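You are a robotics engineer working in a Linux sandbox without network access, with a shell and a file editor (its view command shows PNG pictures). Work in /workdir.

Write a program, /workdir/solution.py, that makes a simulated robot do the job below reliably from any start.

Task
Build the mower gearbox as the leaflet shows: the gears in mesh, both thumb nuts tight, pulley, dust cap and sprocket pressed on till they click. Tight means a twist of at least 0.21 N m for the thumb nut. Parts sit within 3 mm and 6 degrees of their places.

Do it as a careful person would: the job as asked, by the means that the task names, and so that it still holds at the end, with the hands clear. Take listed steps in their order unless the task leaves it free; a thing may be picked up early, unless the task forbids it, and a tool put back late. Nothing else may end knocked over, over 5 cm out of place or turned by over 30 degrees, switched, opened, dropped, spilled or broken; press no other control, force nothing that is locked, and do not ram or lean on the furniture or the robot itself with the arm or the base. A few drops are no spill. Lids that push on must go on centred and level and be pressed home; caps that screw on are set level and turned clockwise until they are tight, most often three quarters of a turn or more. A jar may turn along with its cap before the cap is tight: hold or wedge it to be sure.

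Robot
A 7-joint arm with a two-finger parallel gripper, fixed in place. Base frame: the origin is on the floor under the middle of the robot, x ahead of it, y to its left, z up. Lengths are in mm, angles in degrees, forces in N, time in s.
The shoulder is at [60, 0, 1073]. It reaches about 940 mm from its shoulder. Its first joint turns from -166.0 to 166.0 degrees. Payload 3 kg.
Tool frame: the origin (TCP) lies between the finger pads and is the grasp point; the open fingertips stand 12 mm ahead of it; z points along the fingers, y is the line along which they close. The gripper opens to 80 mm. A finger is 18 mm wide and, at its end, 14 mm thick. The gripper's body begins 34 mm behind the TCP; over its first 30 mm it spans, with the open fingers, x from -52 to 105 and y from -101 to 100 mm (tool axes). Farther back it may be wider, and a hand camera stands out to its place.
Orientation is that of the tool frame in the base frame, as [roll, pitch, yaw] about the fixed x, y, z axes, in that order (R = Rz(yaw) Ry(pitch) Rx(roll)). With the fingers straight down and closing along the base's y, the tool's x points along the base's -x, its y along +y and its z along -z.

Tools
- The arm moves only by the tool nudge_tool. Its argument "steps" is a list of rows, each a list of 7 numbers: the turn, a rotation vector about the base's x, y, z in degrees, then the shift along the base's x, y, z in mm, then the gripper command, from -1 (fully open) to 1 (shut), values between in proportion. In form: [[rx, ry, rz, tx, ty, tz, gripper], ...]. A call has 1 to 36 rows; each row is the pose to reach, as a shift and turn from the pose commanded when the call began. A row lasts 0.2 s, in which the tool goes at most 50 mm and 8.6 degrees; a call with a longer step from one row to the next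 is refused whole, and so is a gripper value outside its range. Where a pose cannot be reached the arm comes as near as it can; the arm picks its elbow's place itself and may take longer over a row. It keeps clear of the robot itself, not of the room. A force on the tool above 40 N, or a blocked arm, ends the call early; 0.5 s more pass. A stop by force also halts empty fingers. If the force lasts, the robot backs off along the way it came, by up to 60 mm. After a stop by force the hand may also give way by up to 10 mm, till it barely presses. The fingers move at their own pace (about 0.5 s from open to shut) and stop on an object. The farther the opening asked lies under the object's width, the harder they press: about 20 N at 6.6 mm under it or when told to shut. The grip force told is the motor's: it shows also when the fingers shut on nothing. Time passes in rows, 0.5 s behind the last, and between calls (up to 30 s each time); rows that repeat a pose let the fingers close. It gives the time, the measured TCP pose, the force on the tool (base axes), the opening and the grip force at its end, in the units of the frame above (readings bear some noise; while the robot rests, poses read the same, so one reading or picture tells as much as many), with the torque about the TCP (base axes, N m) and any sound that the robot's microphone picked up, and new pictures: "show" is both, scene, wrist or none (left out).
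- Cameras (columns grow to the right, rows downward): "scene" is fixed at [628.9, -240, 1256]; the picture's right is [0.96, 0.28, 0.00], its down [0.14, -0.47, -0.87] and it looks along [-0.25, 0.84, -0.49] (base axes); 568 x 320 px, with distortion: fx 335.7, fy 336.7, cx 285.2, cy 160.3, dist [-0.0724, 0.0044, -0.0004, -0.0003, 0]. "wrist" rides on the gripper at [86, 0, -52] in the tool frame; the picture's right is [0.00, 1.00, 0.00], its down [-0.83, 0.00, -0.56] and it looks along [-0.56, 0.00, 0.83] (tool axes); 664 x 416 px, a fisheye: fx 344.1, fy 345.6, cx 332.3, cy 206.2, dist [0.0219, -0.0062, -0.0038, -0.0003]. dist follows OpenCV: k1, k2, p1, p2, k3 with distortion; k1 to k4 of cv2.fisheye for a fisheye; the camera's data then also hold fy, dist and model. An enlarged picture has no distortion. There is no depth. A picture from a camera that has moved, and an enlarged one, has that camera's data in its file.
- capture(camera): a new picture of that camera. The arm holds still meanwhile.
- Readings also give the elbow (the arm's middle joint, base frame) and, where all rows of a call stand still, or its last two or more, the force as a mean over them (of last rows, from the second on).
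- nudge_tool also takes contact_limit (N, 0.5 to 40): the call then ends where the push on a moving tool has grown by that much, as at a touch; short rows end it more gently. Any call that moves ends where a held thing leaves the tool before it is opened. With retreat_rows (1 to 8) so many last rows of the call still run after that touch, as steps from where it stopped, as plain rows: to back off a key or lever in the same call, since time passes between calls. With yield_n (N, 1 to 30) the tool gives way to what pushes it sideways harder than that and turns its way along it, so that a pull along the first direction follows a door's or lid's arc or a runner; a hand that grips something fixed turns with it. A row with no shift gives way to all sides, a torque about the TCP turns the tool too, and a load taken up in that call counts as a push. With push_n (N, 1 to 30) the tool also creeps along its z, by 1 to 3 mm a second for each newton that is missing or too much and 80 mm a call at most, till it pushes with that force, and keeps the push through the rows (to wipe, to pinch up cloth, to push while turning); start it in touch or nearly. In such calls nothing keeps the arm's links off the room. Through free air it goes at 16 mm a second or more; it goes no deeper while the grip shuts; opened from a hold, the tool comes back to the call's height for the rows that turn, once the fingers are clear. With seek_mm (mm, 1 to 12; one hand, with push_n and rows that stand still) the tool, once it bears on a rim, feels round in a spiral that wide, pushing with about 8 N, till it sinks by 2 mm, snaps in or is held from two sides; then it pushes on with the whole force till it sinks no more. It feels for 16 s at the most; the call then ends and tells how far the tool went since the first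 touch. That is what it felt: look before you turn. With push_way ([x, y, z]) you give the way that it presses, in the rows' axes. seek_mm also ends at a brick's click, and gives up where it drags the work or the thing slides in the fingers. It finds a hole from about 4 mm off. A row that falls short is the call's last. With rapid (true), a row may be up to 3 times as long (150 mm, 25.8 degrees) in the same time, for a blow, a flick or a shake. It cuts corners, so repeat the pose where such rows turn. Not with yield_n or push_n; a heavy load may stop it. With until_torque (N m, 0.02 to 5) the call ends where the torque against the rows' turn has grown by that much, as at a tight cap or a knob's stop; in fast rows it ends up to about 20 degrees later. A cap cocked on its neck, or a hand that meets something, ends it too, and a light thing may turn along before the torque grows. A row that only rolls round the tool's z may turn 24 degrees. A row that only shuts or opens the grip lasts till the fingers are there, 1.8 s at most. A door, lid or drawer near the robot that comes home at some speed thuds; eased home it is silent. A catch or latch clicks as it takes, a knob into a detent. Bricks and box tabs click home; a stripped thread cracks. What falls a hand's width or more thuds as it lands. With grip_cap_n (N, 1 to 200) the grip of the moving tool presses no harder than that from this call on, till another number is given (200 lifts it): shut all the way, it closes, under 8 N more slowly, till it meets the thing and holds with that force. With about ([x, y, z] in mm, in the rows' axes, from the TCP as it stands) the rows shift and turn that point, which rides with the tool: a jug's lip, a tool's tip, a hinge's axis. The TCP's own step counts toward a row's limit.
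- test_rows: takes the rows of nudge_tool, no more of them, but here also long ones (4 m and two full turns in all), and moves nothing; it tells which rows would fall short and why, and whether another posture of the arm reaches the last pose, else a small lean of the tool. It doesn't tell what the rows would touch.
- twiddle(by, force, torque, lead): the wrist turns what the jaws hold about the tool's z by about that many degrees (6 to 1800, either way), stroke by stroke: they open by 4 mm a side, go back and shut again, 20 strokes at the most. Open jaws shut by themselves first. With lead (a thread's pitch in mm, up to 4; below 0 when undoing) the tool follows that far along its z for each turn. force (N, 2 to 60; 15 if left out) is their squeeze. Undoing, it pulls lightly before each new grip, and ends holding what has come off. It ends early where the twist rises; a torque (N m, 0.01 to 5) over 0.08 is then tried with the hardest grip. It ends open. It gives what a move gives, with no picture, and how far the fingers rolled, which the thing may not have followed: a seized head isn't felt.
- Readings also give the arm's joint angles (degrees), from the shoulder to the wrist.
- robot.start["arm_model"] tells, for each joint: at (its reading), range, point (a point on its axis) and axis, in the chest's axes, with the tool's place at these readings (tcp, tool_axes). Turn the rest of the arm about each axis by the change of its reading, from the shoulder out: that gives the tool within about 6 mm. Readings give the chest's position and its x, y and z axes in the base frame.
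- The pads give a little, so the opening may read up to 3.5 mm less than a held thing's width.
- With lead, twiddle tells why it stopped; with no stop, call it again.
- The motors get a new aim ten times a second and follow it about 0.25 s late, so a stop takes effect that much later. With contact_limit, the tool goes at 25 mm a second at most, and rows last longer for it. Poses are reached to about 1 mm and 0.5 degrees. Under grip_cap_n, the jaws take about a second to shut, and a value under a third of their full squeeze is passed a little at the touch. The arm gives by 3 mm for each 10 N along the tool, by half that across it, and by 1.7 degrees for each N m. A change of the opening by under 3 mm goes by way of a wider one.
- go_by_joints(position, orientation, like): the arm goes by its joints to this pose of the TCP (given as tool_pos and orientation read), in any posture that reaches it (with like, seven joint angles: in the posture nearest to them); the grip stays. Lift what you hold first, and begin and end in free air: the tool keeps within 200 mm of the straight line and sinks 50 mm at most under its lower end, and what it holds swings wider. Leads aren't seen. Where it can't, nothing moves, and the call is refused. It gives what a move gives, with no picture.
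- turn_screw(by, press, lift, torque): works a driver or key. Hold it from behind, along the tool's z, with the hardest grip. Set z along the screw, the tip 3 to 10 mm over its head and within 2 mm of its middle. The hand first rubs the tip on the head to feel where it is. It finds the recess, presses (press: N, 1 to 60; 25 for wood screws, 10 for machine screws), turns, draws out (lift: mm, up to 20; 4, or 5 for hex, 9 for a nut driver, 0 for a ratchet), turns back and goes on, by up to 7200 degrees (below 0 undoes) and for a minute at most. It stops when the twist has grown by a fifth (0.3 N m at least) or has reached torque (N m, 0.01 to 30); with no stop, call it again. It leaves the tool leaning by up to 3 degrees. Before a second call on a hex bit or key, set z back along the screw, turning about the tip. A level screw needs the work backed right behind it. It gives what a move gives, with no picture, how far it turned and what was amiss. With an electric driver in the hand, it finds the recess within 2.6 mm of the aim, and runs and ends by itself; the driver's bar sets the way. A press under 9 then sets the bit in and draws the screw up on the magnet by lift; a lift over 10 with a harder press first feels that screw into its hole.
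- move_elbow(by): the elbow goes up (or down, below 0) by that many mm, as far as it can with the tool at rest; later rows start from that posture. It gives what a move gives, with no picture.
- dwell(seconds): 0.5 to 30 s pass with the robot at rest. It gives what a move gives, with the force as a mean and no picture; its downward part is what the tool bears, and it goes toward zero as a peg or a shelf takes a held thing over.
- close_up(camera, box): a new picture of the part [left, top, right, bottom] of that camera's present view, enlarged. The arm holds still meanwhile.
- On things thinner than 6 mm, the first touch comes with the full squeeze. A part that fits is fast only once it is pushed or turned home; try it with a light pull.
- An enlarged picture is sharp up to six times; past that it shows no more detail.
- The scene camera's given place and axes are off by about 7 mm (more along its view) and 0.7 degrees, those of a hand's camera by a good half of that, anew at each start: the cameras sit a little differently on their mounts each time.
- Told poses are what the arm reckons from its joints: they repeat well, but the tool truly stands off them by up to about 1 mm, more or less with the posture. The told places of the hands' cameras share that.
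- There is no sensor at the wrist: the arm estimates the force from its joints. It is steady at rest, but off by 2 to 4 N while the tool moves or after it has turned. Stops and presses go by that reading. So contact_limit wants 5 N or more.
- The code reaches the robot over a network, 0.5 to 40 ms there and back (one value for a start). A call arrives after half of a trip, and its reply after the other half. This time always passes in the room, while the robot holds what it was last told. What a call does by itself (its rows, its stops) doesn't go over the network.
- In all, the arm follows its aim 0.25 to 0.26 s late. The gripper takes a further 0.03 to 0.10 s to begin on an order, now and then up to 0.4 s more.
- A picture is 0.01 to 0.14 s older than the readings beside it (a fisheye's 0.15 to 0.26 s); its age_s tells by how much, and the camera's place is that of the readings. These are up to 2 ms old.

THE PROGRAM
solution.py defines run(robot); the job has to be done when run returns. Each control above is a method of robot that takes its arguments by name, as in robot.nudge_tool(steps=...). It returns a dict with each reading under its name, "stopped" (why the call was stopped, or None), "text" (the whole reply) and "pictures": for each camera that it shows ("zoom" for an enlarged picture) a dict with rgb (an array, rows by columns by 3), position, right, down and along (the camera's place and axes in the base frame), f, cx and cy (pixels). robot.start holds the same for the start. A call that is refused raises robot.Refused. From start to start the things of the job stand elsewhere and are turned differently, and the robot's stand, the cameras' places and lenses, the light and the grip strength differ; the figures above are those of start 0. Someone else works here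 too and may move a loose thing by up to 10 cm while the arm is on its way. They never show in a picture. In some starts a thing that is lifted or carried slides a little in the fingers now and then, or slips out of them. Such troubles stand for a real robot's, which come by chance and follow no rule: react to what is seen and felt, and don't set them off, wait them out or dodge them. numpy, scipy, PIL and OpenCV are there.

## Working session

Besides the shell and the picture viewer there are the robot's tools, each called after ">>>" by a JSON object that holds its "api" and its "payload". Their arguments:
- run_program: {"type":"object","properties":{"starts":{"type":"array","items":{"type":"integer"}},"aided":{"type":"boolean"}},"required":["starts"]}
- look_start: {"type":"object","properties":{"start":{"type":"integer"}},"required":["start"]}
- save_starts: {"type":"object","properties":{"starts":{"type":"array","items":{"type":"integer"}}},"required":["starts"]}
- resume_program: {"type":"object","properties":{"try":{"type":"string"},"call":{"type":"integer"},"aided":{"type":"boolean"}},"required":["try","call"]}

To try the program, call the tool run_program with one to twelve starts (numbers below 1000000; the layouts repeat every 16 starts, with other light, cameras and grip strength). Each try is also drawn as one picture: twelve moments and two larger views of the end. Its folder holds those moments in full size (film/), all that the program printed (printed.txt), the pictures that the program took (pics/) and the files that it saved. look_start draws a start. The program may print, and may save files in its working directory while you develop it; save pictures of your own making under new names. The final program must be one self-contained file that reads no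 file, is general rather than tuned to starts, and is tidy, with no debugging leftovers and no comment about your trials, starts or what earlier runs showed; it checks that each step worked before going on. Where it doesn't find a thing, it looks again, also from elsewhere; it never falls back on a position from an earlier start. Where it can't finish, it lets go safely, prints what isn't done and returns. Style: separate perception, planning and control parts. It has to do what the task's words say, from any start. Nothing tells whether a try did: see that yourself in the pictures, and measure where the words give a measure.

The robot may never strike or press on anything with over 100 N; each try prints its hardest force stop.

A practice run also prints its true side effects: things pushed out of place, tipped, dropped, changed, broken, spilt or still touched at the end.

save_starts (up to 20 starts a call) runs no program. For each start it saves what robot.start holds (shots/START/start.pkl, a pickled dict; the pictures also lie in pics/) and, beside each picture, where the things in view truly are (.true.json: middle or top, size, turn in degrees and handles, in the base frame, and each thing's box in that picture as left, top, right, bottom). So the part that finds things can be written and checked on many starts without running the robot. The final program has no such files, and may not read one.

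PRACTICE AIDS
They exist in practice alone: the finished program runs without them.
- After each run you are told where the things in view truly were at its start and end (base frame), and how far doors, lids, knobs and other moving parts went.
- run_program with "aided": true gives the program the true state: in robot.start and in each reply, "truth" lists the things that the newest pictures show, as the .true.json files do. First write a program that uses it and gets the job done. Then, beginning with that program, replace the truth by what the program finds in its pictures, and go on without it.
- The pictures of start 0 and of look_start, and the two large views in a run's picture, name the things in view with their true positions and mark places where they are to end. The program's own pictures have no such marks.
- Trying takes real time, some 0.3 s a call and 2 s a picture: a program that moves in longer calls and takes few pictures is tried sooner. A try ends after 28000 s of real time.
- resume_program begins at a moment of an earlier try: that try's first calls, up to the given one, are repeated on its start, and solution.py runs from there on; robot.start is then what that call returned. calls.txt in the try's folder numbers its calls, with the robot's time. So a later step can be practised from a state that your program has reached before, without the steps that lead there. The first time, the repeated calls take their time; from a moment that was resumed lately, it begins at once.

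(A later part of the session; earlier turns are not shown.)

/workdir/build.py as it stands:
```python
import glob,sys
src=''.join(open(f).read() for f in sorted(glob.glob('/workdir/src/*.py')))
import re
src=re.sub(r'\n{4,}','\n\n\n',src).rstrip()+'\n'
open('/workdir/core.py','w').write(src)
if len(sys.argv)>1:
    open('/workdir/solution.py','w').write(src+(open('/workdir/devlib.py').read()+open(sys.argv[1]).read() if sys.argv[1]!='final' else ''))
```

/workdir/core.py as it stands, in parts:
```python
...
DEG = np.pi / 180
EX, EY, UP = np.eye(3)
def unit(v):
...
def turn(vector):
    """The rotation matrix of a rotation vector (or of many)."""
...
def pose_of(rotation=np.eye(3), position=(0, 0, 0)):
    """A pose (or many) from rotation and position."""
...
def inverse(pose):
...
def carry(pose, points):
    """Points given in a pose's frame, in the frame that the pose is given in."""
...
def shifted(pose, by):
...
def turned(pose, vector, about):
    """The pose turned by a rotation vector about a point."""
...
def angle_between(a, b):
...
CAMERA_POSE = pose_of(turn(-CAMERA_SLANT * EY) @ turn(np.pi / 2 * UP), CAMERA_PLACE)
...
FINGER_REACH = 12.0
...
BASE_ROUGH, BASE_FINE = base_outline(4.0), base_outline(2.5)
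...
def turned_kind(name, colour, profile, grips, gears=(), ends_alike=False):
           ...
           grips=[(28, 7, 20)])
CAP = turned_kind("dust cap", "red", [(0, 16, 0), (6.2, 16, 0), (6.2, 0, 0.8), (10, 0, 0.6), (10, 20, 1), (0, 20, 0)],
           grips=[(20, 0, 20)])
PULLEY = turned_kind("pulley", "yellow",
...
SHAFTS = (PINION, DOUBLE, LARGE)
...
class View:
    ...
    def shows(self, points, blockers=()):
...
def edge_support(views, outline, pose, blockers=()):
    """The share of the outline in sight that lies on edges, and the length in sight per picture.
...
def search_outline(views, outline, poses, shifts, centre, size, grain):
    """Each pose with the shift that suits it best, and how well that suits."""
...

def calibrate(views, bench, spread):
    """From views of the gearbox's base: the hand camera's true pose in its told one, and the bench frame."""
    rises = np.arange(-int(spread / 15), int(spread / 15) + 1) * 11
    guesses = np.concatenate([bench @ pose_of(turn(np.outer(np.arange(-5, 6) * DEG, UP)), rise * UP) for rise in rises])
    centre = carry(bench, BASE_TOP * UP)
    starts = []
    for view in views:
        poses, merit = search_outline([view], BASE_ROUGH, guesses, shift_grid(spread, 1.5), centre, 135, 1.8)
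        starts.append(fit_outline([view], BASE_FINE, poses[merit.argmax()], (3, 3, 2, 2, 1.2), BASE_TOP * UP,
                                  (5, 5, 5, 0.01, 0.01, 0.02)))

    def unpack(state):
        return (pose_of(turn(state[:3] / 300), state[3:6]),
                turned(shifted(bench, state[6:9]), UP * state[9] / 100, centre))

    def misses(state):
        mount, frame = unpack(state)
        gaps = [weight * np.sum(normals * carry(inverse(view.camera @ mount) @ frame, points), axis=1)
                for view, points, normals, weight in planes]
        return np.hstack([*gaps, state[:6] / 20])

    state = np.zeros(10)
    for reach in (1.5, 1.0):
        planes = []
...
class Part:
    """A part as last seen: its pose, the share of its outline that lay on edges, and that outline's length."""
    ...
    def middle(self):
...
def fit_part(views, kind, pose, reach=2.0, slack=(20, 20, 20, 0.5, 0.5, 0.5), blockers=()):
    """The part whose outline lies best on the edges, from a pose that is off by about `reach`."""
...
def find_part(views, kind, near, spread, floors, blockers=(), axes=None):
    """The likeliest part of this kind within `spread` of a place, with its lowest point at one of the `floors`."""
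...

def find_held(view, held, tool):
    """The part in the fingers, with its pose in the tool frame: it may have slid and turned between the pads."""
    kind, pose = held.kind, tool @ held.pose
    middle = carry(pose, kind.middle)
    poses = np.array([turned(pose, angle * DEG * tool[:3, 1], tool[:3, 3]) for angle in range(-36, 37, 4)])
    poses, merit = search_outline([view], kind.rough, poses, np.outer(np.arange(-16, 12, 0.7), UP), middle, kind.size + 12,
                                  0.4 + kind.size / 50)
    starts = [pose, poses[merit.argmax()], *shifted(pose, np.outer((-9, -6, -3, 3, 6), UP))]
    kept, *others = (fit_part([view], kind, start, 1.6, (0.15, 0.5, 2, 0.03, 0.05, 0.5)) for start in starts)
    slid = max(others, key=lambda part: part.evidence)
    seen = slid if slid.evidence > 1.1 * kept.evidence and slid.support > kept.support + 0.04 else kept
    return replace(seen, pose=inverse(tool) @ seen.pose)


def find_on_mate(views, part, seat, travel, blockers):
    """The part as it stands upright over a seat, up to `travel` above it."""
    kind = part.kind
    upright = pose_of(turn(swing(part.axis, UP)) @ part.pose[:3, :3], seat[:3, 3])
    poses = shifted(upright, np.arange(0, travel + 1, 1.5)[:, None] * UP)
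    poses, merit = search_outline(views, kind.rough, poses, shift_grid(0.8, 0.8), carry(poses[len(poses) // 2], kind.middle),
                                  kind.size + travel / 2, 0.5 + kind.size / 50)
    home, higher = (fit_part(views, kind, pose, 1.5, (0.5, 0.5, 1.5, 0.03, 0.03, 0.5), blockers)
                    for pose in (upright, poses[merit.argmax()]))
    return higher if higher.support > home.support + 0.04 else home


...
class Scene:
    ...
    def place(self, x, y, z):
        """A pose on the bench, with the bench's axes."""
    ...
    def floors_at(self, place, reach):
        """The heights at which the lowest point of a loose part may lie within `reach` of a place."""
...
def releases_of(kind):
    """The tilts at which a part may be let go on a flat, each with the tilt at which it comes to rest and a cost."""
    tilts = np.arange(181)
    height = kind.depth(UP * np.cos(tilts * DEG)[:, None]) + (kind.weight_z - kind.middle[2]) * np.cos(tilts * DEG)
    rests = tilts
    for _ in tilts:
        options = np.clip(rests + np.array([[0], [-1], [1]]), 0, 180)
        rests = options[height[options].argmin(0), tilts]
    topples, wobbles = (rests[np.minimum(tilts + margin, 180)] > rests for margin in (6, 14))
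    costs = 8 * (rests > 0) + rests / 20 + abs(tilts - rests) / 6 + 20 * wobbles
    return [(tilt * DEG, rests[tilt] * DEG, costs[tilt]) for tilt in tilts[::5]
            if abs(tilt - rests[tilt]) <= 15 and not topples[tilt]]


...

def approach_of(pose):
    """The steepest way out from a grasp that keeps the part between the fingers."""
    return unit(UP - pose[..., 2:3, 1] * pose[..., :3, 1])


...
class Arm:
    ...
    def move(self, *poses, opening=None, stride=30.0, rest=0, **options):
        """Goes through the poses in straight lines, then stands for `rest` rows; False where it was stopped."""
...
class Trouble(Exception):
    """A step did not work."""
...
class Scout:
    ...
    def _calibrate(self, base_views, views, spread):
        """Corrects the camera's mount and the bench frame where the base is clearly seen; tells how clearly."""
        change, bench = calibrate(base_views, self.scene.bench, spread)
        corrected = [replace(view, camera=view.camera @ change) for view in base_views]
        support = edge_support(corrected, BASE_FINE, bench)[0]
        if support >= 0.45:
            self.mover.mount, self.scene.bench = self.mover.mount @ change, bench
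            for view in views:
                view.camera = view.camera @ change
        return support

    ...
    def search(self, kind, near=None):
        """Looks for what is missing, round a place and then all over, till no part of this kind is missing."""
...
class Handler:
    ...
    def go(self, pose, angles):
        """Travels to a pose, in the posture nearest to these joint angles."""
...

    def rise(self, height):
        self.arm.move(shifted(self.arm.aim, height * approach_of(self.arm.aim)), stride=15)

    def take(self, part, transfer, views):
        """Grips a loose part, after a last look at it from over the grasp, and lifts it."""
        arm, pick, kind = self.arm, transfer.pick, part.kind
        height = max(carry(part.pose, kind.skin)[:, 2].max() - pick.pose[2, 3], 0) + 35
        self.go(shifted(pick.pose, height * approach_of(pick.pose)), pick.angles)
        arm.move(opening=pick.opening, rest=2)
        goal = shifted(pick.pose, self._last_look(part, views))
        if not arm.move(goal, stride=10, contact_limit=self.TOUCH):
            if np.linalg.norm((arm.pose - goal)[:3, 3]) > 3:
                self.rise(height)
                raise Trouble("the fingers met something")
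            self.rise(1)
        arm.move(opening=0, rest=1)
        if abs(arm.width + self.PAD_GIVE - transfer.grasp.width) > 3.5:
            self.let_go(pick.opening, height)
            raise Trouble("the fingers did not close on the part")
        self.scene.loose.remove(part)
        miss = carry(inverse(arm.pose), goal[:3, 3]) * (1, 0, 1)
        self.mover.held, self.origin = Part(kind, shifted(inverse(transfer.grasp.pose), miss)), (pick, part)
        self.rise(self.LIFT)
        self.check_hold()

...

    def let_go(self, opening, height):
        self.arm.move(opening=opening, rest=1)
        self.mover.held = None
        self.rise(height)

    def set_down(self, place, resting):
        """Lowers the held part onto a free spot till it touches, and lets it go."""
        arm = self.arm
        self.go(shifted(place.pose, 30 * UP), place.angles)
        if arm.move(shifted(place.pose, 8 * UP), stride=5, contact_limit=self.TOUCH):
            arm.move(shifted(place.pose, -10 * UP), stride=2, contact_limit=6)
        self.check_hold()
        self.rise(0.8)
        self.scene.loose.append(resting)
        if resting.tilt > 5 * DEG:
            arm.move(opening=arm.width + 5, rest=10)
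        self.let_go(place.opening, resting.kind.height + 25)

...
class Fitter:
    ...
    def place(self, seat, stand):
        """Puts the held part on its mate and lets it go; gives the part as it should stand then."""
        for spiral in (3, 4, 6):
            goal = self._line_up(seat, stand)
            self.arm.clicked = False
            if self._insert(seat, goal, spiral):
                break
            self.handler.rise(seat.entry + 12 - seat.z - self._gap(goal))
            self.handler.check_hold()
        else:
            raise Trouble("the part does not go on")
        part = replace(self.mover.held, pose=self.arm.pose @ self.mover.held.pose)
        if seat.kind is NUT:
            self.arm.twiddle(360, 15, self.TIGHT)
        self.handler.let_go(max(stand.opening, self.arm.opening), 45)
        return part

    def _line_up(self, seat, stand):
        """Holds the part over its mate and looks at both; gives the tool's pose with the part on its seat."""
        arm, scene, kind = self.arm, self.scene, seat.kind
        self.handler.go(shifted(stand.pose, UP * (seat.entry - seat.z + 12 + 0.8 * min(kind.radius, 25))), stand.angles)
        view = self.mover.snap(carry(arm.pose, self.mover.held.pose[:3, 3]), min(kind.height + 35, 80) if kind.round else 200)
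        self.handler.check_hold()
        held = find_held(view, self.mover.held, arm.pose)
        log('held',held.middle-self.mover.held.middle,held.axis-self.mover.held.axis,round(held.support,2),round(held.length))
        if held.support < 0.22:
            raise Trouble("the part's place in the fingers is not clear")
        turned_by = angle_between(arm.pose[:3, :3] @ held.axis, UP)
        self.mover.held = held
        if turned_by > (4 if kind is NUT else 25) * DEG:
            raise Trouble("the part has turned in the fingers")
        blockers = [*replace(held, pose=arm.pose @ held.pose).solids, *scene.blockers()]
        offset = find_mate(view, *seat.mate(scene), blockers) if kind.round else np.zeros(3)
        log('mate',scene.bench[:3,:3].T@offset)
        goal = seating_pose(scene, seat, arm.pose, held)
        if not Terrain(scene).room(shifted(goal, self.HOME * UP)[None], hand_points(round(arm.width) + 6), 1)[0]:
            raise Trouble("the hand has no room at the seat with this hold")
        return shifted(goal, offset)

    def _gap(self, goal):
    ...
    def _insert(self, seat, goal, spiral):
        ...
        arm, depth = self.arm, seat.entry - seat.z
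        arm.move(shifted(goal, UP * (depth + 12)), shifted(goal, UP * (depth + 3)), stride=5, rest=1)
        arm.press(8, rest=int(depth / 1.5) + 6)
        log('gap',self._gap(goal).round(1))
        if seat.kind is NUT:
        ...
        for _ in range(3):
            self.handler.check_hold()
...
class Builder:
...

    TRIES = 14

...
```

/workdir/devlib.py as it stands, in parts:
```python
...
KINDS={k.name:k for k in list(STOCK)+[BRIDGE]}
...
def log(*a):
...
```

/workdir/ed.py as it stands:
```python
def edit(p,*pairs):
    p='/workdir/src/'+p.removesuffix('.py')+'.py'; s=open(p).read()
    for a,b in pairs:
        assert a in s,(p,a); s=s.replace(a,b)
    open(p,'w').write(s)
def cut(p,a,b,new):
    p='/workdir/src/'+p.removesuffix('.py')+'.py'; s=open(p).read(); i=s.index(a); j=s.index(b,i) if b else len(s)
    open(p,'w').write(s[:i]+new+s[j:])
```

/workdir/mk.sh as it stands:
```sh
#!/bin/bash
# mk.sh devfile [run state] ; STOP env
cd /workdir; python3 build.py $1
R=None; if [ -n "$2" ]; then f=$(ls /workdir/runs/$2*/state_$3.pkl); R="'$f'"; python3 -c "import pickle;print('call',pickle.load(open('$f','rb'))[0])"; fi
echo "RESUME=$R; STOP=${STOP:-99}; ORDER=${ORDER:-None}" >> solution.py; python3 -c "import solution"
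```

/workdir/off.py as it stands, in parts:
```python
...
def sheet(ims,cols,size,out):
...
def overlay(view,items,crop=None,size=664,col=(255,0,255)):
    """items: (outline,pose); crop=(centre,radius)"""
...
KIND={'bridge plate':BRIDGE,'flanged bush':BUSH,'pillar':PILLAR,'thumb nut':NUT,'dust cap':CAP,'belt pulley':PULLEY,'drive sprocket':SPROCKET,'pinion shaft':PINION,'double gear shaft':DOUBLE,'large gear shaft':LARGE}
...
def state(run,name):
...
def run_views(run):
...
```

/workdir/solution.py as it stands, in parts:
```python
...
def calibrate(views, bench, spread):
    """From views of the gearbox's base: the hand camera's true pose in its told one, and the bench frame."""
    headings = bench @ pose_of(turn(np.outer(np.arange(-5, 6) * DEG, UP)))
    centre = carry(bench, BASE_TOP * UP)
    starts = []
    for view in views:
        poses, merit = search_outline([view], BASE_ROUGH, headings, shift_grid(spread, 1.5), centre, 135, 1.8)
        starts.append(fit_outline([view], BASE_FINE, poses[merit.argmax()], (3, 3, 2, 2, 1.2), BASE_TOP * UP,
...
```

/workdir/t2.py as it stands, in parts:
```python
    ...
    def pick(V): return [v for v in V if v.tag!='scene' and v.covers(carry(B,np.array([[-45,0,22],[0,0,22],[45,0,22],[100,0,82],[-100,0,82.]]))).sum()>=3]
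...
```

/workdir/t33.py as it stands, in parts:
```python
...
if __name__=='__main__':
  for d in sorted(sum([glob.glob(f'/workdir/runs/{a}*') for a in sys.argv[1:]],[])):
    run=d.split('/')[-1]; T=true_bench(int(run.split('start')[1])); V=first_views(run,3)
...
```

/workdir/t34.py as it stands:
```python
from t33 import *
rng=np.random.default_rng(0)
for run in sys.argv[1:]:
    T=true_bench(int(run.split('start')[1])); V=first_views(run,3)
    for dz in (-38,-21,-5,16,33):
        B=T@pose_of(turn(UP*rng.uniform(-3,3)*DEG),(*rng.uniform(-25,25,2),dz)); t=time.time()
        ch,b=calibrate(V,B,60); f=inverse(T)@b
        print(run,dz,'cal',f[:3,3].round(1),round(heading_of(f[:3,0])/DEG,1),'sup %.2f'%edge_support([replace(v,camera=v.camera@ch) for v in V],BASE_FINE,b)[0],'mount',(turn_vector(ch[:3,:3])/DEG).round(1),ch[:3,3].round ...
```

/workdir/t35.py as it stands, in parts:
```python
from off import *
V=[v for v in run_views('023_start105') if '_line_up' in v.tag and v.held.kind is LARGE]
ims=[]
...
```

View /workdir/v/m.png

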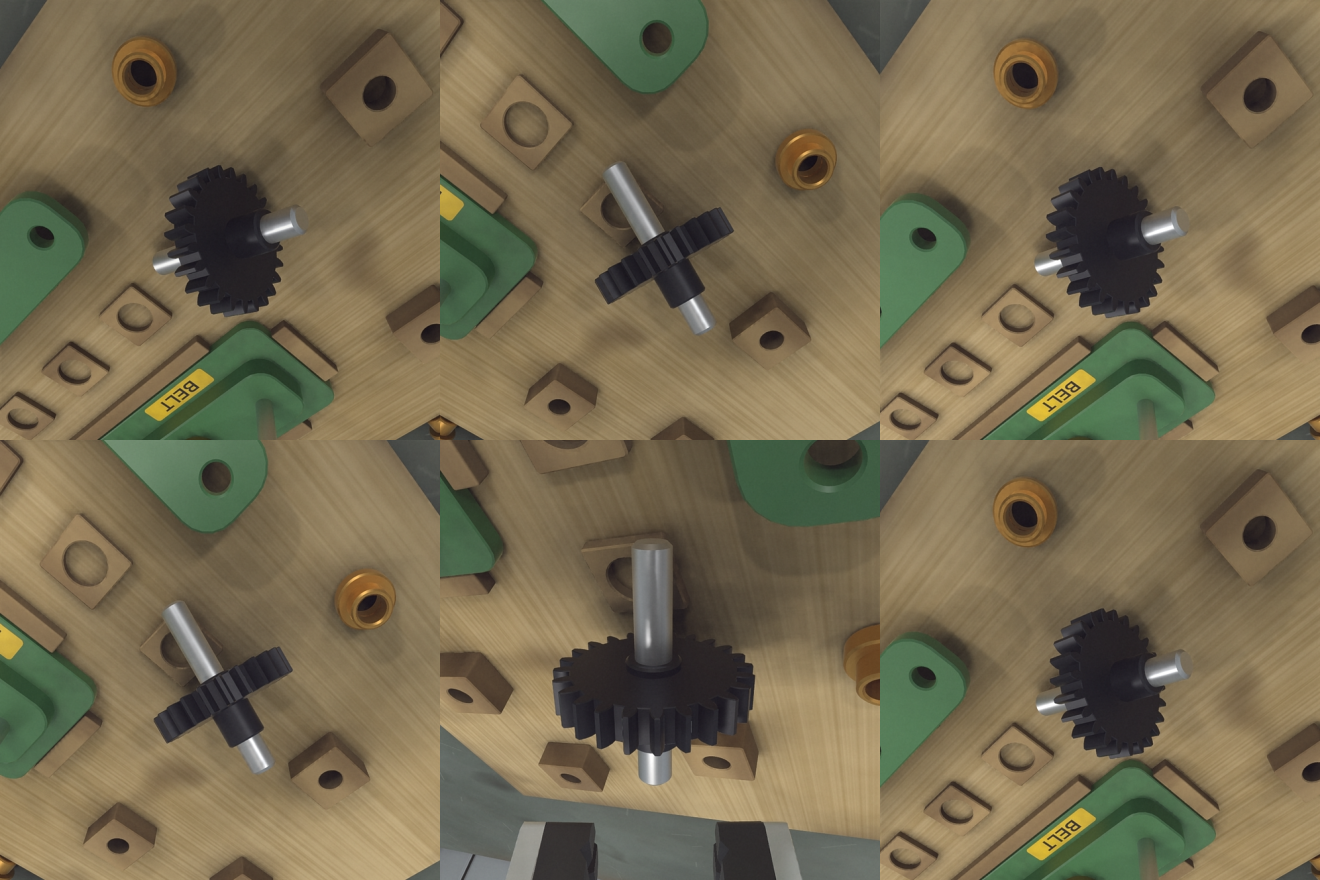

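```bash
cd /workdir && export OMP_NUM_THREADS=1 OPENBLAS_NUM_THREADS=1 && cat > /tmp/e4.py <<'EOF'
from ed import *
edit('c2_edges',('''    rises = np.arange(-int(spread / 15), int(spread / 15) + 1) * 11
    guesses = np.concatenate([bench @ pose_of(turn(np.outer(np.arange(-5, 6) * DEG, UP)), rise * UP) for rise in rises])
''','''    headings = bench @ pose_of(turn(np.outer(np.arange(-5, 6) * DEG, UP)))
'''),('BASE_ROUGH, guesses, shift_grid','BASE_ROUGH, headings, shift_grid'),
('''def calibrate(views, bench, spread):
    """From views of the gearbox's base: the hand camera's true pose in its told one, and the bench frame."""
''','''def calibrate(views, bench, spread):
    """From views of the gearbox's base: the hand camera's true pose in its told one, the bench frame, and the support.

    The given frame may be off by `spread`; the fit is begun at several heights.
    """
    def supported(mount, frame):
        corrected = [replace(view, camera=view.camera @ mount) for view in views]
        return mount, frame, edge_support(corrected, BASE_FINE, frame)[0]

    rises = np.linspace(-0.7, 0.7, 3 + 2 * int(spread / 15)) * spread
    return max((supported(*fit_mount(views, shifted(bench, rise * UP), spread)) for rise in rises), key=lambda fit: fit[2])


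def fit_mount(views, bench, spread):
    """The camera's correction and the bench frame with which the base's outline lies best on the edges."""
'''))
edit('e3_scout',('''        change, bench = calibrate(base_views, self.scene.bench, spread)
        corrected = [replace(view, camera=view.camera @ change) for view in base_views]
        support = edge_support(corrected, BASE_FINE, bench)[0]
''','''        change, bench, support = calibrate(base_views, self.scene.bench, spread)
'''))
cut('c3_parts','def find_held','def find_on_mate','''def find_held(view, held, tool):
    """The part in the fingers, with its pose in the tool frame: it may have slid and turned between the pads."""
    kind, pose = held.kind, tool @ held.pose
    turns = np.array([turned(pose, angle * DEG * tool[:3, 1], tool[:3, 3]) for angle in range(-36, 37, 4)])
    starts = [pose, *shifted(pose, np.outer((-9, -6, -3, 3, 6), UP))]
    farthest = carry(pose, kind.skin)[:, 2].max() - tool[2, 3] + FINGER_REACH
    for slide in np.arange(12, -farthest - 6, -12)[:, None] * UP:
        poses, merit = search_outline([view], kind.rough, shifted(turns, slide), np.outer(np.arange(-7, 7, 0.7), UP),
                                      carry(pose, kind.middle) + slide, kind.size + 12, 0.4 + kind.size / 50)
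        starts.append(poses[merit.argmax()])
    kept, *others = (fit_part([view], kind, start, 1.6, (0.15, 0.5, 2, 0.03, 0.05, 0.5)) for start in starts)
    slid = max(others, key=lambda part: part.evidence)
    seen = slid if slid.evidence > 1.1 * kept.evidence and slid.support > kept.support + 0.04 else kept
    return replace(seen, pose=inverse(tool) @ seen.pose)


''')
edit('d3_grasps',('''def approach_of(pose):
    """The steepest way out from a grasp that keeps the part between the fingers."""
    return unit(UP - pose[..., 2:3, 1] * pose[..., :3, 1])
''','''def approach_of(pose, part=None):
    """The steepest way out from a grasp that keeps the part between the fingers, and them off a lying shaft's gears."""
    way = unit(UP - pose[..., 2:3, 1] * pose[..., :3, 1])
    if part and part.kind in SHAFTS:
        return unit(way + max(0.15 - way @ part.axis, 0) * part.axis)
    return way
'''),
('''            if abs(tilt - rests[tilt]) <= 15 and not topples[tilt]]''','''            if abs(tilt - rests[tilt]) <= 15 and not topples[tilt] and not (kind in SHAFTS and rests[tilt] == 180)]'''))
edit('e4_handler',('''    def rise(self, height):
        self.arm.move(shifted(self.arm.aim, height * approach_of(self.arm.aim)), stride=15)
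''','''    def rise(self, height, off=None):
        """Takes the hand up, with what it holds or `off` a part that stays."""
        self.arm.move(shifted(self.arm.aim, height * approach_of(self.arm.aim, off)), stride=15)
'''),
('''        height = max(carry(part.pose, kind.skin)[:, 2].max() - pick.pose[2, 3], 0) + 35
        self.go(shifted(pick.pose, height * approach_of(pick.pose)), pick.angles)
''','''        height = max(carry(part.pose, kind.skin)[:, 2].max() - pick.pose[2, 3], 0) + 35
        self.go(shifted(pick.pose, height * approach_of(pick.pose, part)), pick.angles)
'''),
('''                self.rise(height)
                raise Trouble("the fingers met''','''                self.rise(height, part)
                raise Trouble("the fingers met'''),
('self.let_go(pick.opening, height)','self.let_go(pick.opening, height, part)'),
('''    def let_go(self, opening, height):
        self.arm.move(opening=opening, rest=1)
        self.mover.held = None
        self.rise(height)
''','''    def let_go(self, opening, height, part=None):
        self.arm.move(opening=opening, rest=1)
        self.mover.held = None
        self.rise(height, part)
'''),
('self.let_go(place.opening, resting.kind.height + 25)','self.let_go(place.opening, resting.kind.height + 25, resting)'))
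edit('e5_fitter',
('self.handler.rise(seat.entry + 12 - seat.z - self._gap(goal))','self.handler.rise(max(seat.entry + 12 - seat.z - self._gap(goal), 4))'),
('''        arm.move(shifted(goal, UP * (depth + 12)), shifted(goal, UP * (depth + 3)), stride=5, rest=1)
''','''        arm.move(shifted(goal, UP * (depth + 12)), shifted(goal, UP * (depth + 3)), stride=5, rest=1,
                 contact_limit=self.handler.TOUCH)
        if self._gap(goal) > depth + 8:
            return False
'''))
edit('f_builder',('TRIES = 14','TRIES = 20'))
EOF
python3 /tmp/e4.py; python3 build.py; sed -i 's/ch,b=calibrate/ch,b,_=calibrate/' t33.py t34.py; cat > t37.py <<'EOF'
from off import *
import sys,collections
S=collections.defaultdict(list)
for d in sorted(sum([glob.glob(f'/workdir/runs/{a}*') for a in sys.argv[1:]],[])):
    r=d.split('/')[-1]
    for v in run_views(r):
        if '_line_up' in v.tag and v.truth:
            m=carry(v.tool,v.held.middle); ts=[t for t in v.truth if KIND.get(t['name']) is v.held.kind]
            h=find_held(v,v.held,v.tool); g=replace(h,pose=v.tool@h.pose)
            t=min(ts,key=lambda t:np.linalg.norm(t['centre']-m)) if ts else None
            e=g.middle-t['centre'] if t and np.linalg.norm(t['centre']-m)<50 else np.zeros(3)
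            S[h.kind.name].append(round(h.support,2))
            if np.linalg.norm(e)>2.8 or np.linalg.norm(h.middle-v.held.middle)>3 or h.support<.42: print(r,v.n,h.kind.name,'moved',(h.middle-v.held.middle).round(1),'err',e.round(1),'sup %.2f'%h.support,'tilt',round(g.tilt/DEG),t and t.get('tilt'),flush=True)
for k,v in S.items(): print(k,np.percentile(v,(0,10,50)))
EOF
(timeout 570 python3 t37.py 021 > v/t37a.txt 2>&1 &); timeout 570 python3 t37.py 023; sleep 5; cat v/t37a.txt
```

```text
023_start105 249 pinion shaft moved [ 1.4 -0.2 -1.9] err [-1.6 -1.5  2.5] sup 0.42 tilt 3 0
023_start105 320 large gear shaft moved [-0.  -0.6 29.2] err [ 0.4 -0.3  0.7] sup 0.68 tilt 1 1
023_start105 327 large gear shaft moved [ 0.  -0.2 39.6] err [ 0.3  2.  -2. ] sup 0.50 tilt 2 3
023_start105 334 large gear shaft moved [  0.5  -0.2 -14.6] err [-1.1  5.2 46.2] sup 0.42 tilt 7 10
023_start105 755 sprocket moved [-0.1 -0.4  1.3] err [0. 0. 0.] sup 0.41 tilt 1 None
023_start111 267 double gear shaft moved [ 0.   0.4 -0.7] err [0.2 1.4 3.1] sup 0.75 tilt 0 0
023_start111 663 dust cap moved [-1.3 -0.1 -1.1] err [0.1 0.6 2.8] sup 0.72 tilt 14 0
023_start122 664 dust cap moved [-0.   0.2 -1.1] err [ 1.7 -1.8  2. ] sup 0.36 tilt 1 0
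bush [0.61 0.73 0.78]
pinion shaft [0.42 0.56 0.71]
double gear shaft [0.52 0.59 0.68]
large gear shaft [0.42 0.49 0.62]
pillar [0.55 0.65 0.72]
bridge plate [0.76 0.79 0.83]
thumb nut [0.57 0.68 0.78]
pulley [0.73 0.73 0.74]
dust cap [0.36 0.58 0.82]
sprocket [0.41 0.42 0.44]
021_start100 291 pillar moved [0.1 0.7 2.2] err [-1.6  0.8 -2.5] sup 0.60 tilt 3 0
021_start100 315 bridge plate moved [-0.   0.4 -7.2] err [ 0.1 -1.4 -1.3] sup 0.72 tilt 1 0
021_start96 316 bridge plate moved [ 0.   0.3 -7.1] err [ 0.3 -0.1 -1.4] sup 0.68 tilt 1 0
```

```bash
cd /workdir && export OMP_NUM_THREADS=1 OPENBLAS_NUM_THREADS=1 && for s in 111 122; do grep -v -E "== state" runs/023_start$s/log.txt | sed -n '/===== dust/,/===== spro/p' | grep -A14 ^held | cut -c1-200; done; cat > t38.py <<'EOF'
from off import *
ims=[]
for r,n in (('023_start111',663),('023_start122',664),('023_start105',755),('023_start105',249)):
    v=[v for v in run_views(r) if v.n==n][0]; h=find_held(v,v.held,v.tool)
    print(v.held.middle,v.held.axis,h.middle,h.axis,h.support)
    ims+=[overlay(v,[(h.kind.fine,v.tool@h.pose)])]
sheet(ims,2,600,'v/m.png')
EOF
python3 t38.py
```

```text
held [-1.29 -0.09 -1.08] [ 0.24 -0.    0.03] 0.72 147
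mate [-0.8   0.78  0.  ]
#664 1437s nudge_5  p=[ -0.9   0.2 114.8] F=[-0.1 -0.4 -0.6] w=19.2 
#665 1441s nudge_16 {'push_n': 8} p=[ -1.4   1.1 100.6] F=[ 2.3 -0.8  6.7] w=19.2 mean force: [0.21, -1.8, 5.32]
gap 4.7
#666 1444s nudge_12 {'push_n': 14} p=[-1.1  1.1 96.7] F=[ 3.5 -3.7 13.9] w=19.2 mean force: [-0.14, -4.22, 12.61]
#667 1447s nudge_12 {'push_n': 20} p=[-1.2  1.4 96.4] F=[ 3.3 -4.7 18.7] w=19.2 mean force: [-0.98, -7.02, 19.3] | heard: snap KEY='snap'
#668 1449s nudge_1  p=[-1.4  0.9 96.9] F=[ 0.4 -0.8 -0.6] w=28.1 
#669 1450s nudge_3  p=[ -1.1   0.  132.1] F=[ 0.6 -1.4 -1.6] w=28.1 
seated [-0.42 -0.03  0.7 ] 0.4 0.93 186
===== sprocket at +45 mm along the base, 82 mm over the board
held [-0.    0.15 -1.12] [0.01 0.   0.  ] 0.36 107
mate [-0.17 -0.78  0.  ]
#665 1635s nudge_5  p=[ -0.3  -0.4 114.9] F=[-2.1  1.3  1.6] w=19.1 
#666 1639s nudge_16 {'push_n': 8} p=[-0.5  0.5 98.1] F=[1.1 1.8 7.9] w=19.1 mean force: [1.53, 1.06, 3.86]
gap 2.4
#667 1642s nudge_12 {'push_n': 14} p=[ 0.   1.  96.9] F=[-0.   1.  12.8] w=19.1 mean force: [1.07, -0.11, 12.9] | heard: snap KEY='snap'
#668 1643s nudge_1  p=[ 0.   0.7 96.8] F=[-0.3  1.   0.7] w=28.1 
#669 1644s nudge_3  p=[  0.2   0.  135.4] F=[-0.7  1.8  2.3] w=28.1 
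seated [-0.58 -0.74  0.03] 0.2 0.88 180
===== sprocket at +45 mm along the base, 82 mm over the board
[-0.17  0.    4.65] [ 0. -0. -1.] [-1.44 -0.1   3.57] [ 0.24 -0.   -0.97] 0.7236704990893087
[0.42 0.   4.77] [ 0. -0. -1.] [0.42 0.15 3.64] [ 0.01  0.   -1.  ] 0.3555431250005629
[-0.35  0.    4.8 ] [ 0. -0. -1.] [-0.44 -0.4   6.09] [ 0.02 -0.01 -1.  ] 0.40950701297137954
[-0.32  0.   18.08] [ 0. -0. -1.] [ 1.03 -0.23 16.16] [-0.06  0.01 -1.  ] 0.41799505948234356
```

View /workdir/v/m.png

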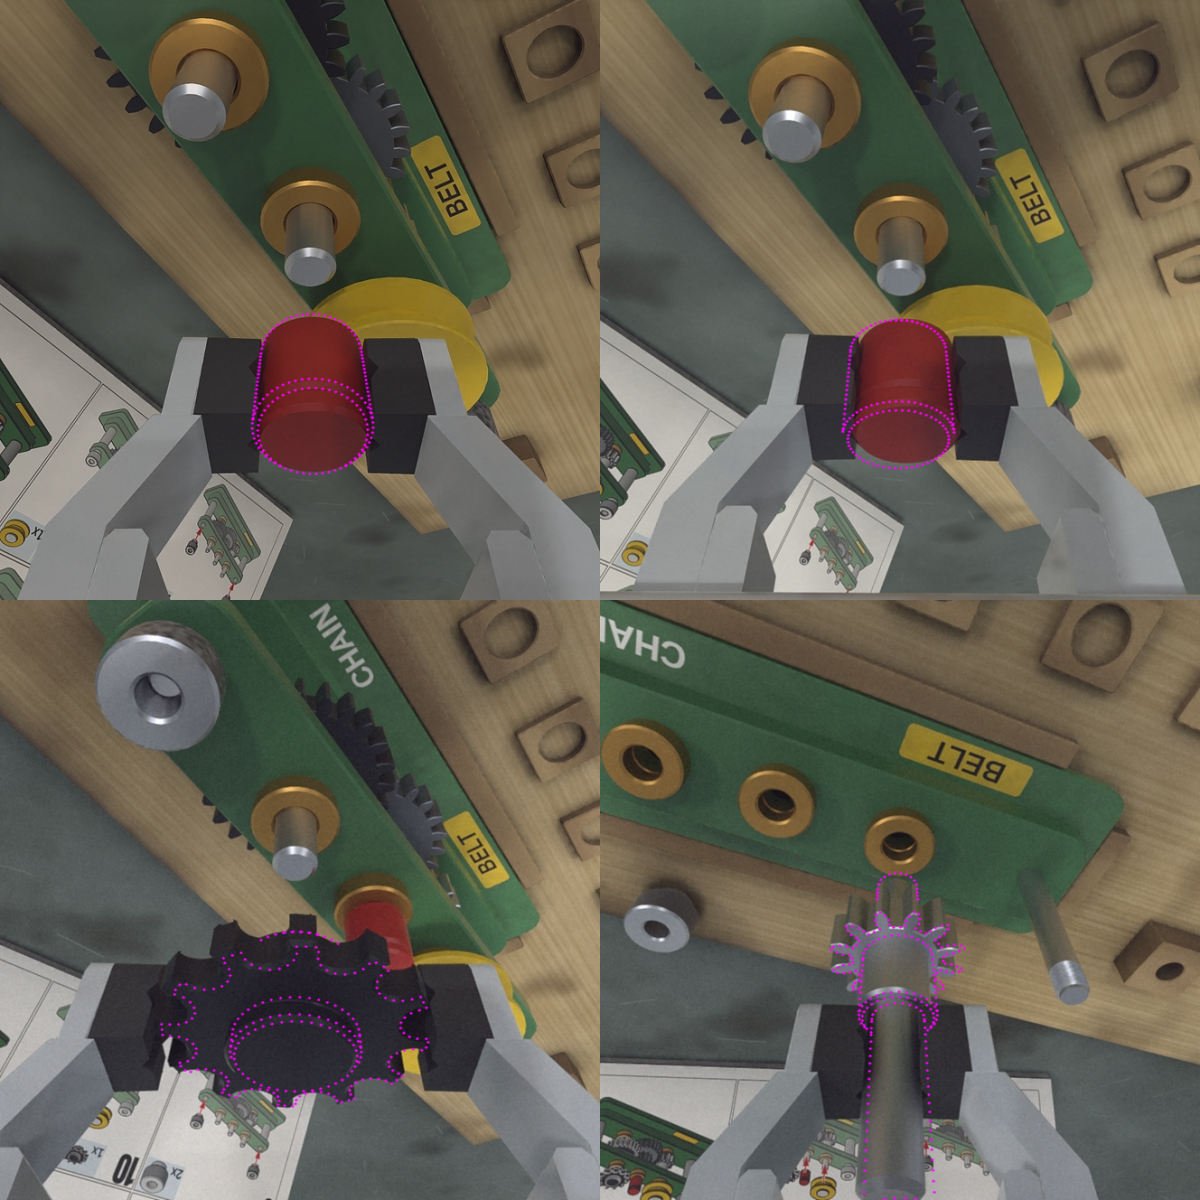

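```bash
cd /workdir && export OMP_NUM_THREADS=1 OPENBLAS_NUM_THREADS=1 && cat > t39.py <<'EOF'
from off import *
D=[]
for s in (105,107,110,111,102,122,115):
    for v in run_views(f'023_start{s}'):
        if v.held is not None and v.held.kind is CAP and '_line_up' in v.tag: D.append((v,v.tool@v.held.pose))
ims=[overlay(v,[],crop=(carry(p,CAP.middle),18),size=440) for v,p in D[:6]]
sheet(ims,3,440,'v/m.png')
pickle.dump([(v.rgb,v.camera,v.lens,[(s.pose,s.half) for s in v.fingers],p) for v,p in D],open('v/capviews.pkl','wb'))
for zs,r,top,step in itertools.product((14,15,16,17),(8.5,9,9.5),(20,),(0,1.5)):
    k=turned_kind("dust cap","red",[(0,16,0),(6.2,16,0),(6.2,0,0.8),(10,0,0.6),(10,zs,0),(r,zs+step,0),(r,top,0.8),(0,top,0)],grips=[(20,0,20)])
    F=[fit_part([v],k,p,1.6,(0.15,0.5,2,0.003,0.005,0.5)) for v,p in D]
    print(zs,r,top,step,np.mean([f.support for f in F]).round(3),np.mean([f.evidence for f in F]).round(2),np.mean([f.middle-carry(p,k.middle) for f,(v,p) in zip(F,D)],0).round(1))
EOF
timeout 500 python3 t39.py
```

```text
14 8.5 20 0 0.468 2.36 [ 0.  -0.   0.7]
14 8.5 20 1.5 0.462 2.26 [-0.1 -0.1  0.4]
14 9 20 0 0.573 3.82 [-0.1 -0.1  0.6]
14 9 20 1.5 0.577 3.86 [-0.1 -0.1  0.4]
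14 9.5 20 0 0.61 4.22 [-0.1 -0.1  0.3]
14 9.5 20 1.5 0.605 4.14 [-0.1 -0.1  0.2]
15 8.5 20 0 0.515 2.98 [-0.2 -0.1  0.5]
15 8.5 20 1.5 0.464 2.21 [-0.1 -0.1  0.1]
15 9 20 0 0.586 4.0 [-0.1 -0.1  0.5]
15 9 20 1.5 0.53 3.15 [-0.2 -0.1  0. ]
15 9.5 20 0 0.647 4.7 [-0.1 -0.1  0.1]
15 9.5 20 1.5 0.648 4.63 [-0.2 -0.1  0.1]
16 8.5 20 0 0.47 2.35 [-0.2 -0.1  0.3]
16 8.5 20 1.5 0.501 2.71 [-0.1 -0.1  0.4]
16 9 20 0 0.559 3.6 [-0.2 -0.1  0.4]
16 9 20 1.5 0.575 3.75 [-0.1 -0.   0.4]
16 9.5 20 0 0.632 4.49 [-0.1 -0.1  0.3]
16 9.5 20 1.5 0.601 4.03 [-0.1 -0.1  0.2]
17 8.5 20 0 0.44 1.89 [-0.1 -0.   0.2]
17 8.5 20 1.5 0.46 2.18 [-0.1 -0.1  0.1]
17 9 20 0 0.53 3.17 [-0.2 -0.1  0.3]
17 9 20 1.5 0.516 2.98 [-0.2 -0.1  0. ]
17 9.5 20 0 0.611 4.23 [-0.2 -0.1  0. ]
17 9.5 20 1.5 0.644 4.61 [-0.2 -0.1  0.2]
```

View /workdir/v/m.png

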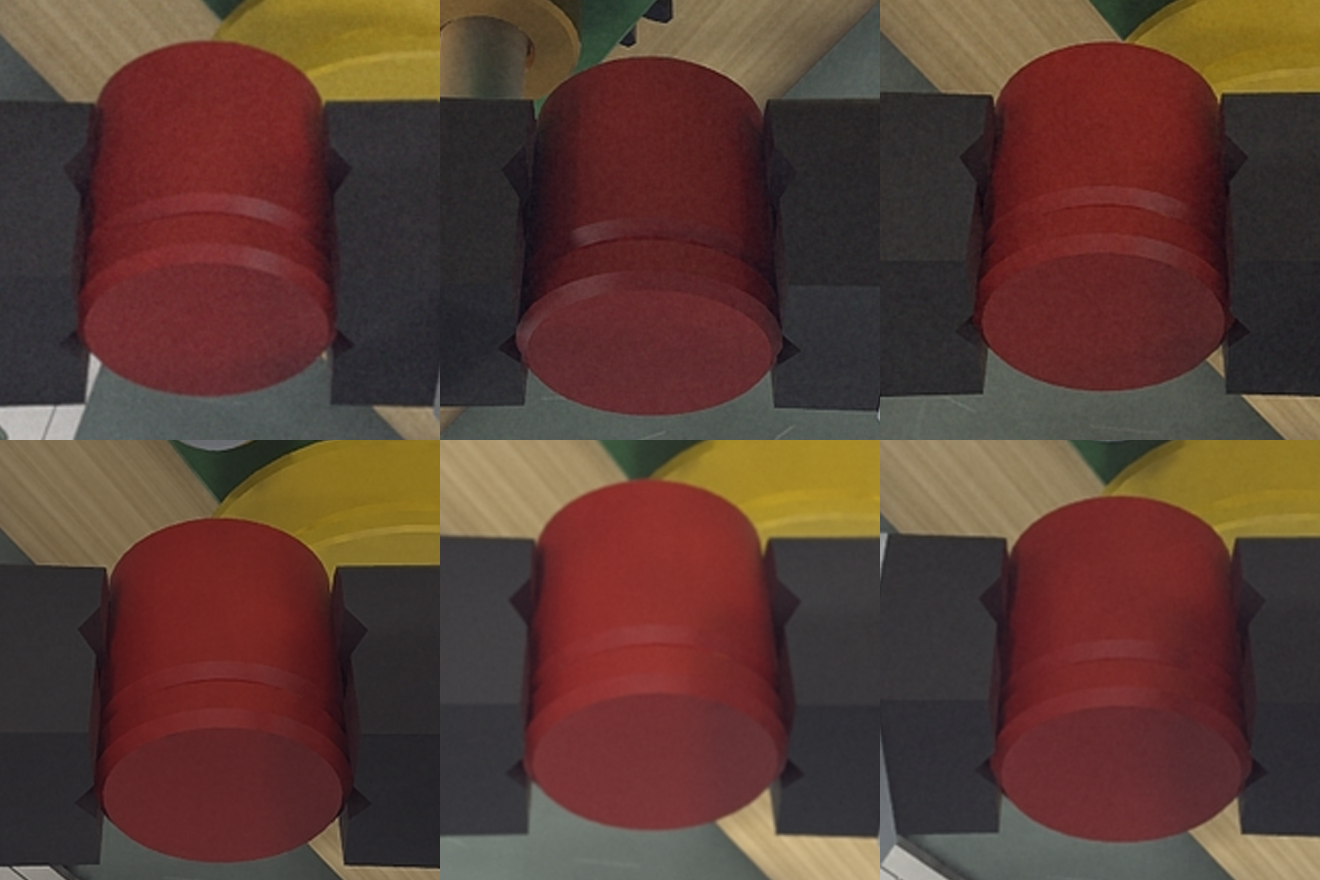

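```bash
cd /workdir && export OMP_NUM_THREADS=1 OPENBLAS_NUM_THREADS=1 && cat > t39.py <<'EOF'
from off import *
D=[]
for s in ['023_start%d'%s for s in (105,107,110,111,102,122,115)]+['021_start%d'%s for s in (104,106,12,96,98,100)]:
    for v in run_views(s):
        if v.held is not None and v.held.kind is CAP and '_line_up' in v.tag: D.append(v)
def test(name,k):
    F=[find_held(v,Part(k,v.held.pose),v.tool) for v in D]
    print(name,'sup',np.round([f.support for f in F],2),'tilt',[round(angle_between(f.axis,v.held.axis)/DEG) for f,v in zip(F,D)],'dz',np.round([(f.middle-v.held.middle)[2] for f,v in zip(F,D)],1),flush=True)
test('old',CAP)
for z,c,t in ((16,0.8,0.8),(16,0.8,1),(15.5,0.8,0.8),(16,0.6,0.8),(16,1,1)):
    test((z,c,t),turned_kind("dust cap","red",[(0,16,0),(6.2,16,0),(6.2,0,0.8),(10,0,0.6),(10,z-c,0),(10-c,z,0),(10,z+c,0),(10,20,t),(0,20,0)],grips=[(20,0,20)]))
EOF
timeout 560 python3 t39.py
```

```text
old sup [0.82 0.8  0.89 0.72 0.84 0.36 0.84 0.75 0.85 0.74 0.71 0.73 0.73] tilt [0, 1, 1, 14, 1, 1, 0, 1, 1, 1, 1, 1, 1] dz [ 0.6 -1.   0.7 -1.1  0.9 -1.1 -0.2 -0.5 -0.5  1.3 -0.3  0.7 -0.4]
(16, 0.8, 0.8) sup [0.77 0.75 0.82 0.66 0.72 0.46 0.75 0.77 0.78 0.78 0.59 0.69 0.62] tilt [1, 1, 1, 4, 1, 1, 1, 1, 1, 1, 1, 1, 1] dz [ 0.6 -0.8  1.  -3.   1.  -0.2  0.1  0.6 -0.4  1.3 -0.1  0.8 -0.1]
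(16, 0.8, 1) sup [0.78 0.77 0.8  0.69 0.74 0.51 0.78 0.79 0.79 0.72 0.61 0.7  0.65] tilt [1, 1, 1, 4, 1, 1, 1, 1, 0, 1, 1, 1, 1] dz [ 0.6 -0.8  0.7 -3.   0.9 -0.2 -0.1  0.6 -0.5  1.4 -0.1  0.7 -0.2]
(15.5, 0.8, 0.8) sup [0.75 0.7  0.79 0.64 0.71 0.38 0.73 0.66 0.74 0.75 0.57 0.67 0.6 ] tilt [1, 2, 0, 4, 1, 2, 1, 1, 2, 1, 1, 1, 2] dz [ 0.6 -0.9  0.7 -3.1  0.9 -0.3 -0.2 -0.6 -0.6  1.3 -0.2  0.7 -0.3]
(16, 0.6, 0.8) sup [0.77 0.75 0.8  0.64 0.71 0.44 0.73 0.74 0.75 0.73 0.55 0.7  0.59] tilt [0, 1, 0, 5, 1, 1, 1, 1, 1, 1, 1, 1, 1] dz [ 0.6 -0.8  0.8 -3.   1.  -0.2  0.   0.5 -0.4  1.4 -0.1  0.9 -0.1]
(16, 1, 1) sup [0.77 0.76 0.81 0.5  0.68 0.52 0.78 0.78 0.78 0.73 0.61 0.7  0.64] tilt [0, 1, 1, 2, 0, 1, 1, 2, 0, 1, 1, 1, 1] dz [ 0.6 -0.8  0.7 -1.1  1.  -0.2 -0.1  0.5 -0.5  1.3 -0.1  0.7 -0.2]
```

```bash
cd /workdir && export OMP_NUM_THREADS=1 OPENBLAS_NUM_THREADS=1 && cat > t40.py <<'EOF'
from off import *
NEW=turned_kind("dust cap","red",[(0,16,0),(6.2,16,0),(6.2,0,0.8),(10,0,0.6),(10,15,0),(9,16,0),(10,17,0),(10,20,1),(0,20,0)],grips=[(20,0,20)])
for s in ['023_start%d'%s for s in (105,107,110,111,102,122,115)]+['021_start%d'%s for s in (104,106,12,96,98,100)]:
    b=state(s,'explored'); S=b.scene; p=[p for p in S.loose if p.kind is CAP][0]; V=run_views(s)
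    W=[v for v in V if 'locate' in v.tag and np.linalg.norm(v.target-p.middle)<12][:2]
    F=[v for v in V if '_sweep' in v.tag and v.shows(p.middle[None])[0]][:3]
    for v in F: v.camera=v.camera@inverse(inverse(v.tool@CAMERA_POSE)@v.camera)@inverse(W[0].tool@CAMERA_POSE)@W[0].camera if W else v.camera
    out=[]
    for vs in (W,F):
        for k in (CAP,NEW):
            f=vs and find_part(vs,k,p.middle+(3,2,0),10,S.floors_at(p.middle,12))
            out.append(f and f'{f.support:.2f}/{f.length:.0f}/t{f.tilt/DEG:.0f}')
    print(s,round(p.tilt/DEG),out,flush=True)
EOF
timeout 560 python3 t40.py
```

```text
023_start105 1 ['0.81/186/t0', '0.79/246/t0', '0.73/145/t1', '0.72/208/t2']
023_start107 1 ['0.85/187/t0', '0.84/246/t0', '0.80/161/t1', '0.78/222/t1']
023_start110 1 ['0.80/186/t0', '0.79/244/t1', '0.79/148/t1', '0.79/210/t2']
023_start111 1 ['0.80/186/t0', '0.80/240/t0', '0.77/183/t2', '0.77/243/t2']
023_start102 0 ['0.76/186/t0', '0.74/237/t1', '0.65/148/t1', '0.61/208/t1']
023_start122 2 ['0.82/186/t0', '0.82/244/t0', '0.74/174/t4', '0.75/239/t2']
023_start115 0 ['0.82/186/t0', '0.80/247/t0', '0.67/152/t1', '0.64/211/t1']
021_start104 0 ['0.79/186/t0', '0.79/246/t0', '0.60/148/t3', '0.52/213/t2']
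021_start106 1 ['0.86/186/t0', '0.85/247/t0', '0.75/174/t4', '0.75/250/t3']
021_start12 180 ['0.84/270/t180', '0.81/325/t180', '0.81/251/t180', '0.77/305/t180']
021_start96 0 ['0.83/186/t0', '0.81/247/t0', '0.68/148/t1', '0.64/208/t1']
021_start98 1 ['0.82/186/t0', '0.83/245/t0', '0.71/174/t1', '0.70/231/t1']
021_start100 0 ['0.80/187/t0', '0.80/246/t0', '0.65/167/t3', '0.63/223/t3']
```

```bash
cd /workdir && export OMP_NUM_THREADS=1 OPENBLAS_NUM_THREADS=1 && python3 - <<'EOF'
from ed import *
edit('b_models',('''CAP = turned_kind("dust cap", "red", [(0, 16, 0), (6.2, 16, 0), (6.2, 0, 0.8), (10, 0, 0.6), (10, 20, 1), (0, 20, 0)],
           grips=[(20, 0, 20)])''','''CAP = turned_kind("dust cap", "red", [(0, 16, 0), (6.2, 16, 0), (6.2, 0, 0.8), (10, 0, 0.6), (10, 15, 0), (9, 16, 0),
                                      (10, 17, 0), (10, 20, 1), (0, 20, 0)], grips=[(20, 0, 20)])'''))
edit('e5_fitter',('held.support < 0.22','held.support < 0.28'))
EOF
python3 build.py
cat > t41.py <<'EOF'
from off import *
import sys,re
for d in sorted(sum([glob.glob(f'/workdir/runs/{a}*') for a in sys.argv[1:]],[])):
    r=d.split('/')[-1]
    if not os.path.exists(d+'/state_explored.pkl'): continue
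    L=open(d+'/log.txt').read().split('\n'); ev=[]
    for i,l in enumerate(L):
        if 'slipped out' in l:
            prev=[x for x in L[:i] if x.startswith('#')]; loc=[x for x in L[:i] if x.startswith('locate')][-1]
            ev.append((int(prev[-1].split()[0][1:]),re.search(r'p=\[(.*?)\]',prev[-1]).group(1),loc,prev[-1].split()[2]))
    if not ev: continue
    S=state(r,'explored').scene; V=[v for v in run_views(r) if v.truth]
    for n,p,loc,call in ev:
        name=re.match(r'locate ([a-z ]+) \[',loc).group(1); kind=KINDS[name]
        get=lambda vs:[(carry(inverse(S.bench),np.array(t['centre'])),t.get('tilt')) for v in vs for t in v.truth if KIND.get(t['name']) is kind]
        before=get([v for v in V if v.n<n]); after=get([v for v in V if v.n>n][:3]); p=np.array(p.split(),float)
        new=[a for a in after if all(np.linalg.norm(a[0]-b[0])>1.5 for b in before[-60:])]
        a=min(new or after,key=lambda a:np.linalg.norm(a[0]-p)) if after else None
        print(r,n,name[:6],call,'from',loc.split('[')[1].split(']')[0],'lost at',p.round(),'lies',a and a[0].round(),a and a[1],'went',a and round(np.linalg.norm((a[0]-p)[:2])),flush=True)
EOF
timeout 500 python3 t41.py 020 021 023; grep -c snap runs/02[13]*/log.txt
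```

```text
020_start1 256 large  nudge_3 from -245.  -90.   43. lost at [-246.  -90.  194.] lies [-246.  -89.   42.] 0 went 1
020_start10 875 bush nudge_4 from -210. -170.   11. lost at [ 479. -176.  150.] lies [ 319.   40. -744.] 180 went 269
020_start5 732 pulley nudge_3 from  241. -110.   11. lost at [ 241. -110.   56.] lies [ 242. -111.   11.] 0 went 2
021_start101 263 double nudge_36 from -446.   35.   25. lost at [-365.   13.  110.] lies [-484.   82.    9.] 116 went 138
021_start102 271 pillar nudge_4 from 330.  67.  20. lost at [330.  67.  75.] lies [332.  66.  19.] 0 went 2
021_start104 296 double nudge_21 from -280.   10.   42. lost at [-191.    8.  120.] lies [-271.    7.   57.] 0 went 80
021_start96 395 bush nudge_19 from -180. -140.    9. lost at [-180. -139.   59.] lies [-182. -139.    9.] 0 went 2
021_start96 423 bush nudge_3 from -181. -140.    9. lost at [-181. -140.   60.] lies [-177. -137.    9.] 0 went 5
021_start96 696 sprock nudge_23 from  228. -219.   -2. lost at [ 99. -68.  95.] lies None None went None
023_start102 457 bush nudge_20 from 210. -80.   9. lost at [210. -95.  51.] lies [207. -92.  11.] 70 went 4
023_start105 545 thumb  nudge_25 from -80. 104.  10. lost at [-86.  74.  88.] lies [-115.   59.   13.] 90 went 32
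023_start105 671 pulley nudge_31 from 330. 102.  10. lost at [186.  64.  45.] lies [259.  79.   9.] 0 went 74
023_start115 102 bush nudge_20 from -190. -181.    9. lost at [-115.  -88.   73.] lies [-183. -160.    8.] 180 went 99
023_start115 260 large  nudge_25 from -245.  -90.   42. lost at [-153.  -62.   95.] lies [-158.  -91.   28.] 118 went 30
023_start115 441 pillar nudge_2 from -68. 135.   6. lost at [-68. 135.  41.] lies [-69. 137.   5.] 0 went 2
023_start115 491 pillar nudge_19 from 24. 74. 20. lost at [23. 74. 56.] lies [23. 75. 19.] 0 went 1
023_start115 567 bush nudge_2 from   43. -242.   -5. lost at [  43. -242.   38.] lies [   1. -243.   -6.] 180 went 43
023_start115 645 bush nudge_23 from 241. -52.   9. lost at [102. -27. 120.] lies [158. -37.   8.] 0 went 56
runs/021_start100/log.txt:3
runs/021_start101/log.txt:0
runs/021_start102/log.txt:0
runs/021_start104/log.txt:3
runs/021_start106/log.txt:3
runs/021_start12/log.txt:3
runs/021_start96/log.txt:3
runs/021_start98/log.txt:3
runs/023_start101/log.txt:0
runs/023_start102/log.txt:3
runs/023_start105/log.txt:3
runs/023_start107/log.txt:3
runs/023_start110/log.txt:3
runs/023_start111/log.txt:3
runs/023_start115/log.txt:3
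runs/023_start122/log.txt:3
```

```bash
cd /workdir && STOP=0 ./mk.sh dev3.py && tail -1 solution.py
```

```text
RESUME=None; STOP=0; ORDER=None
```

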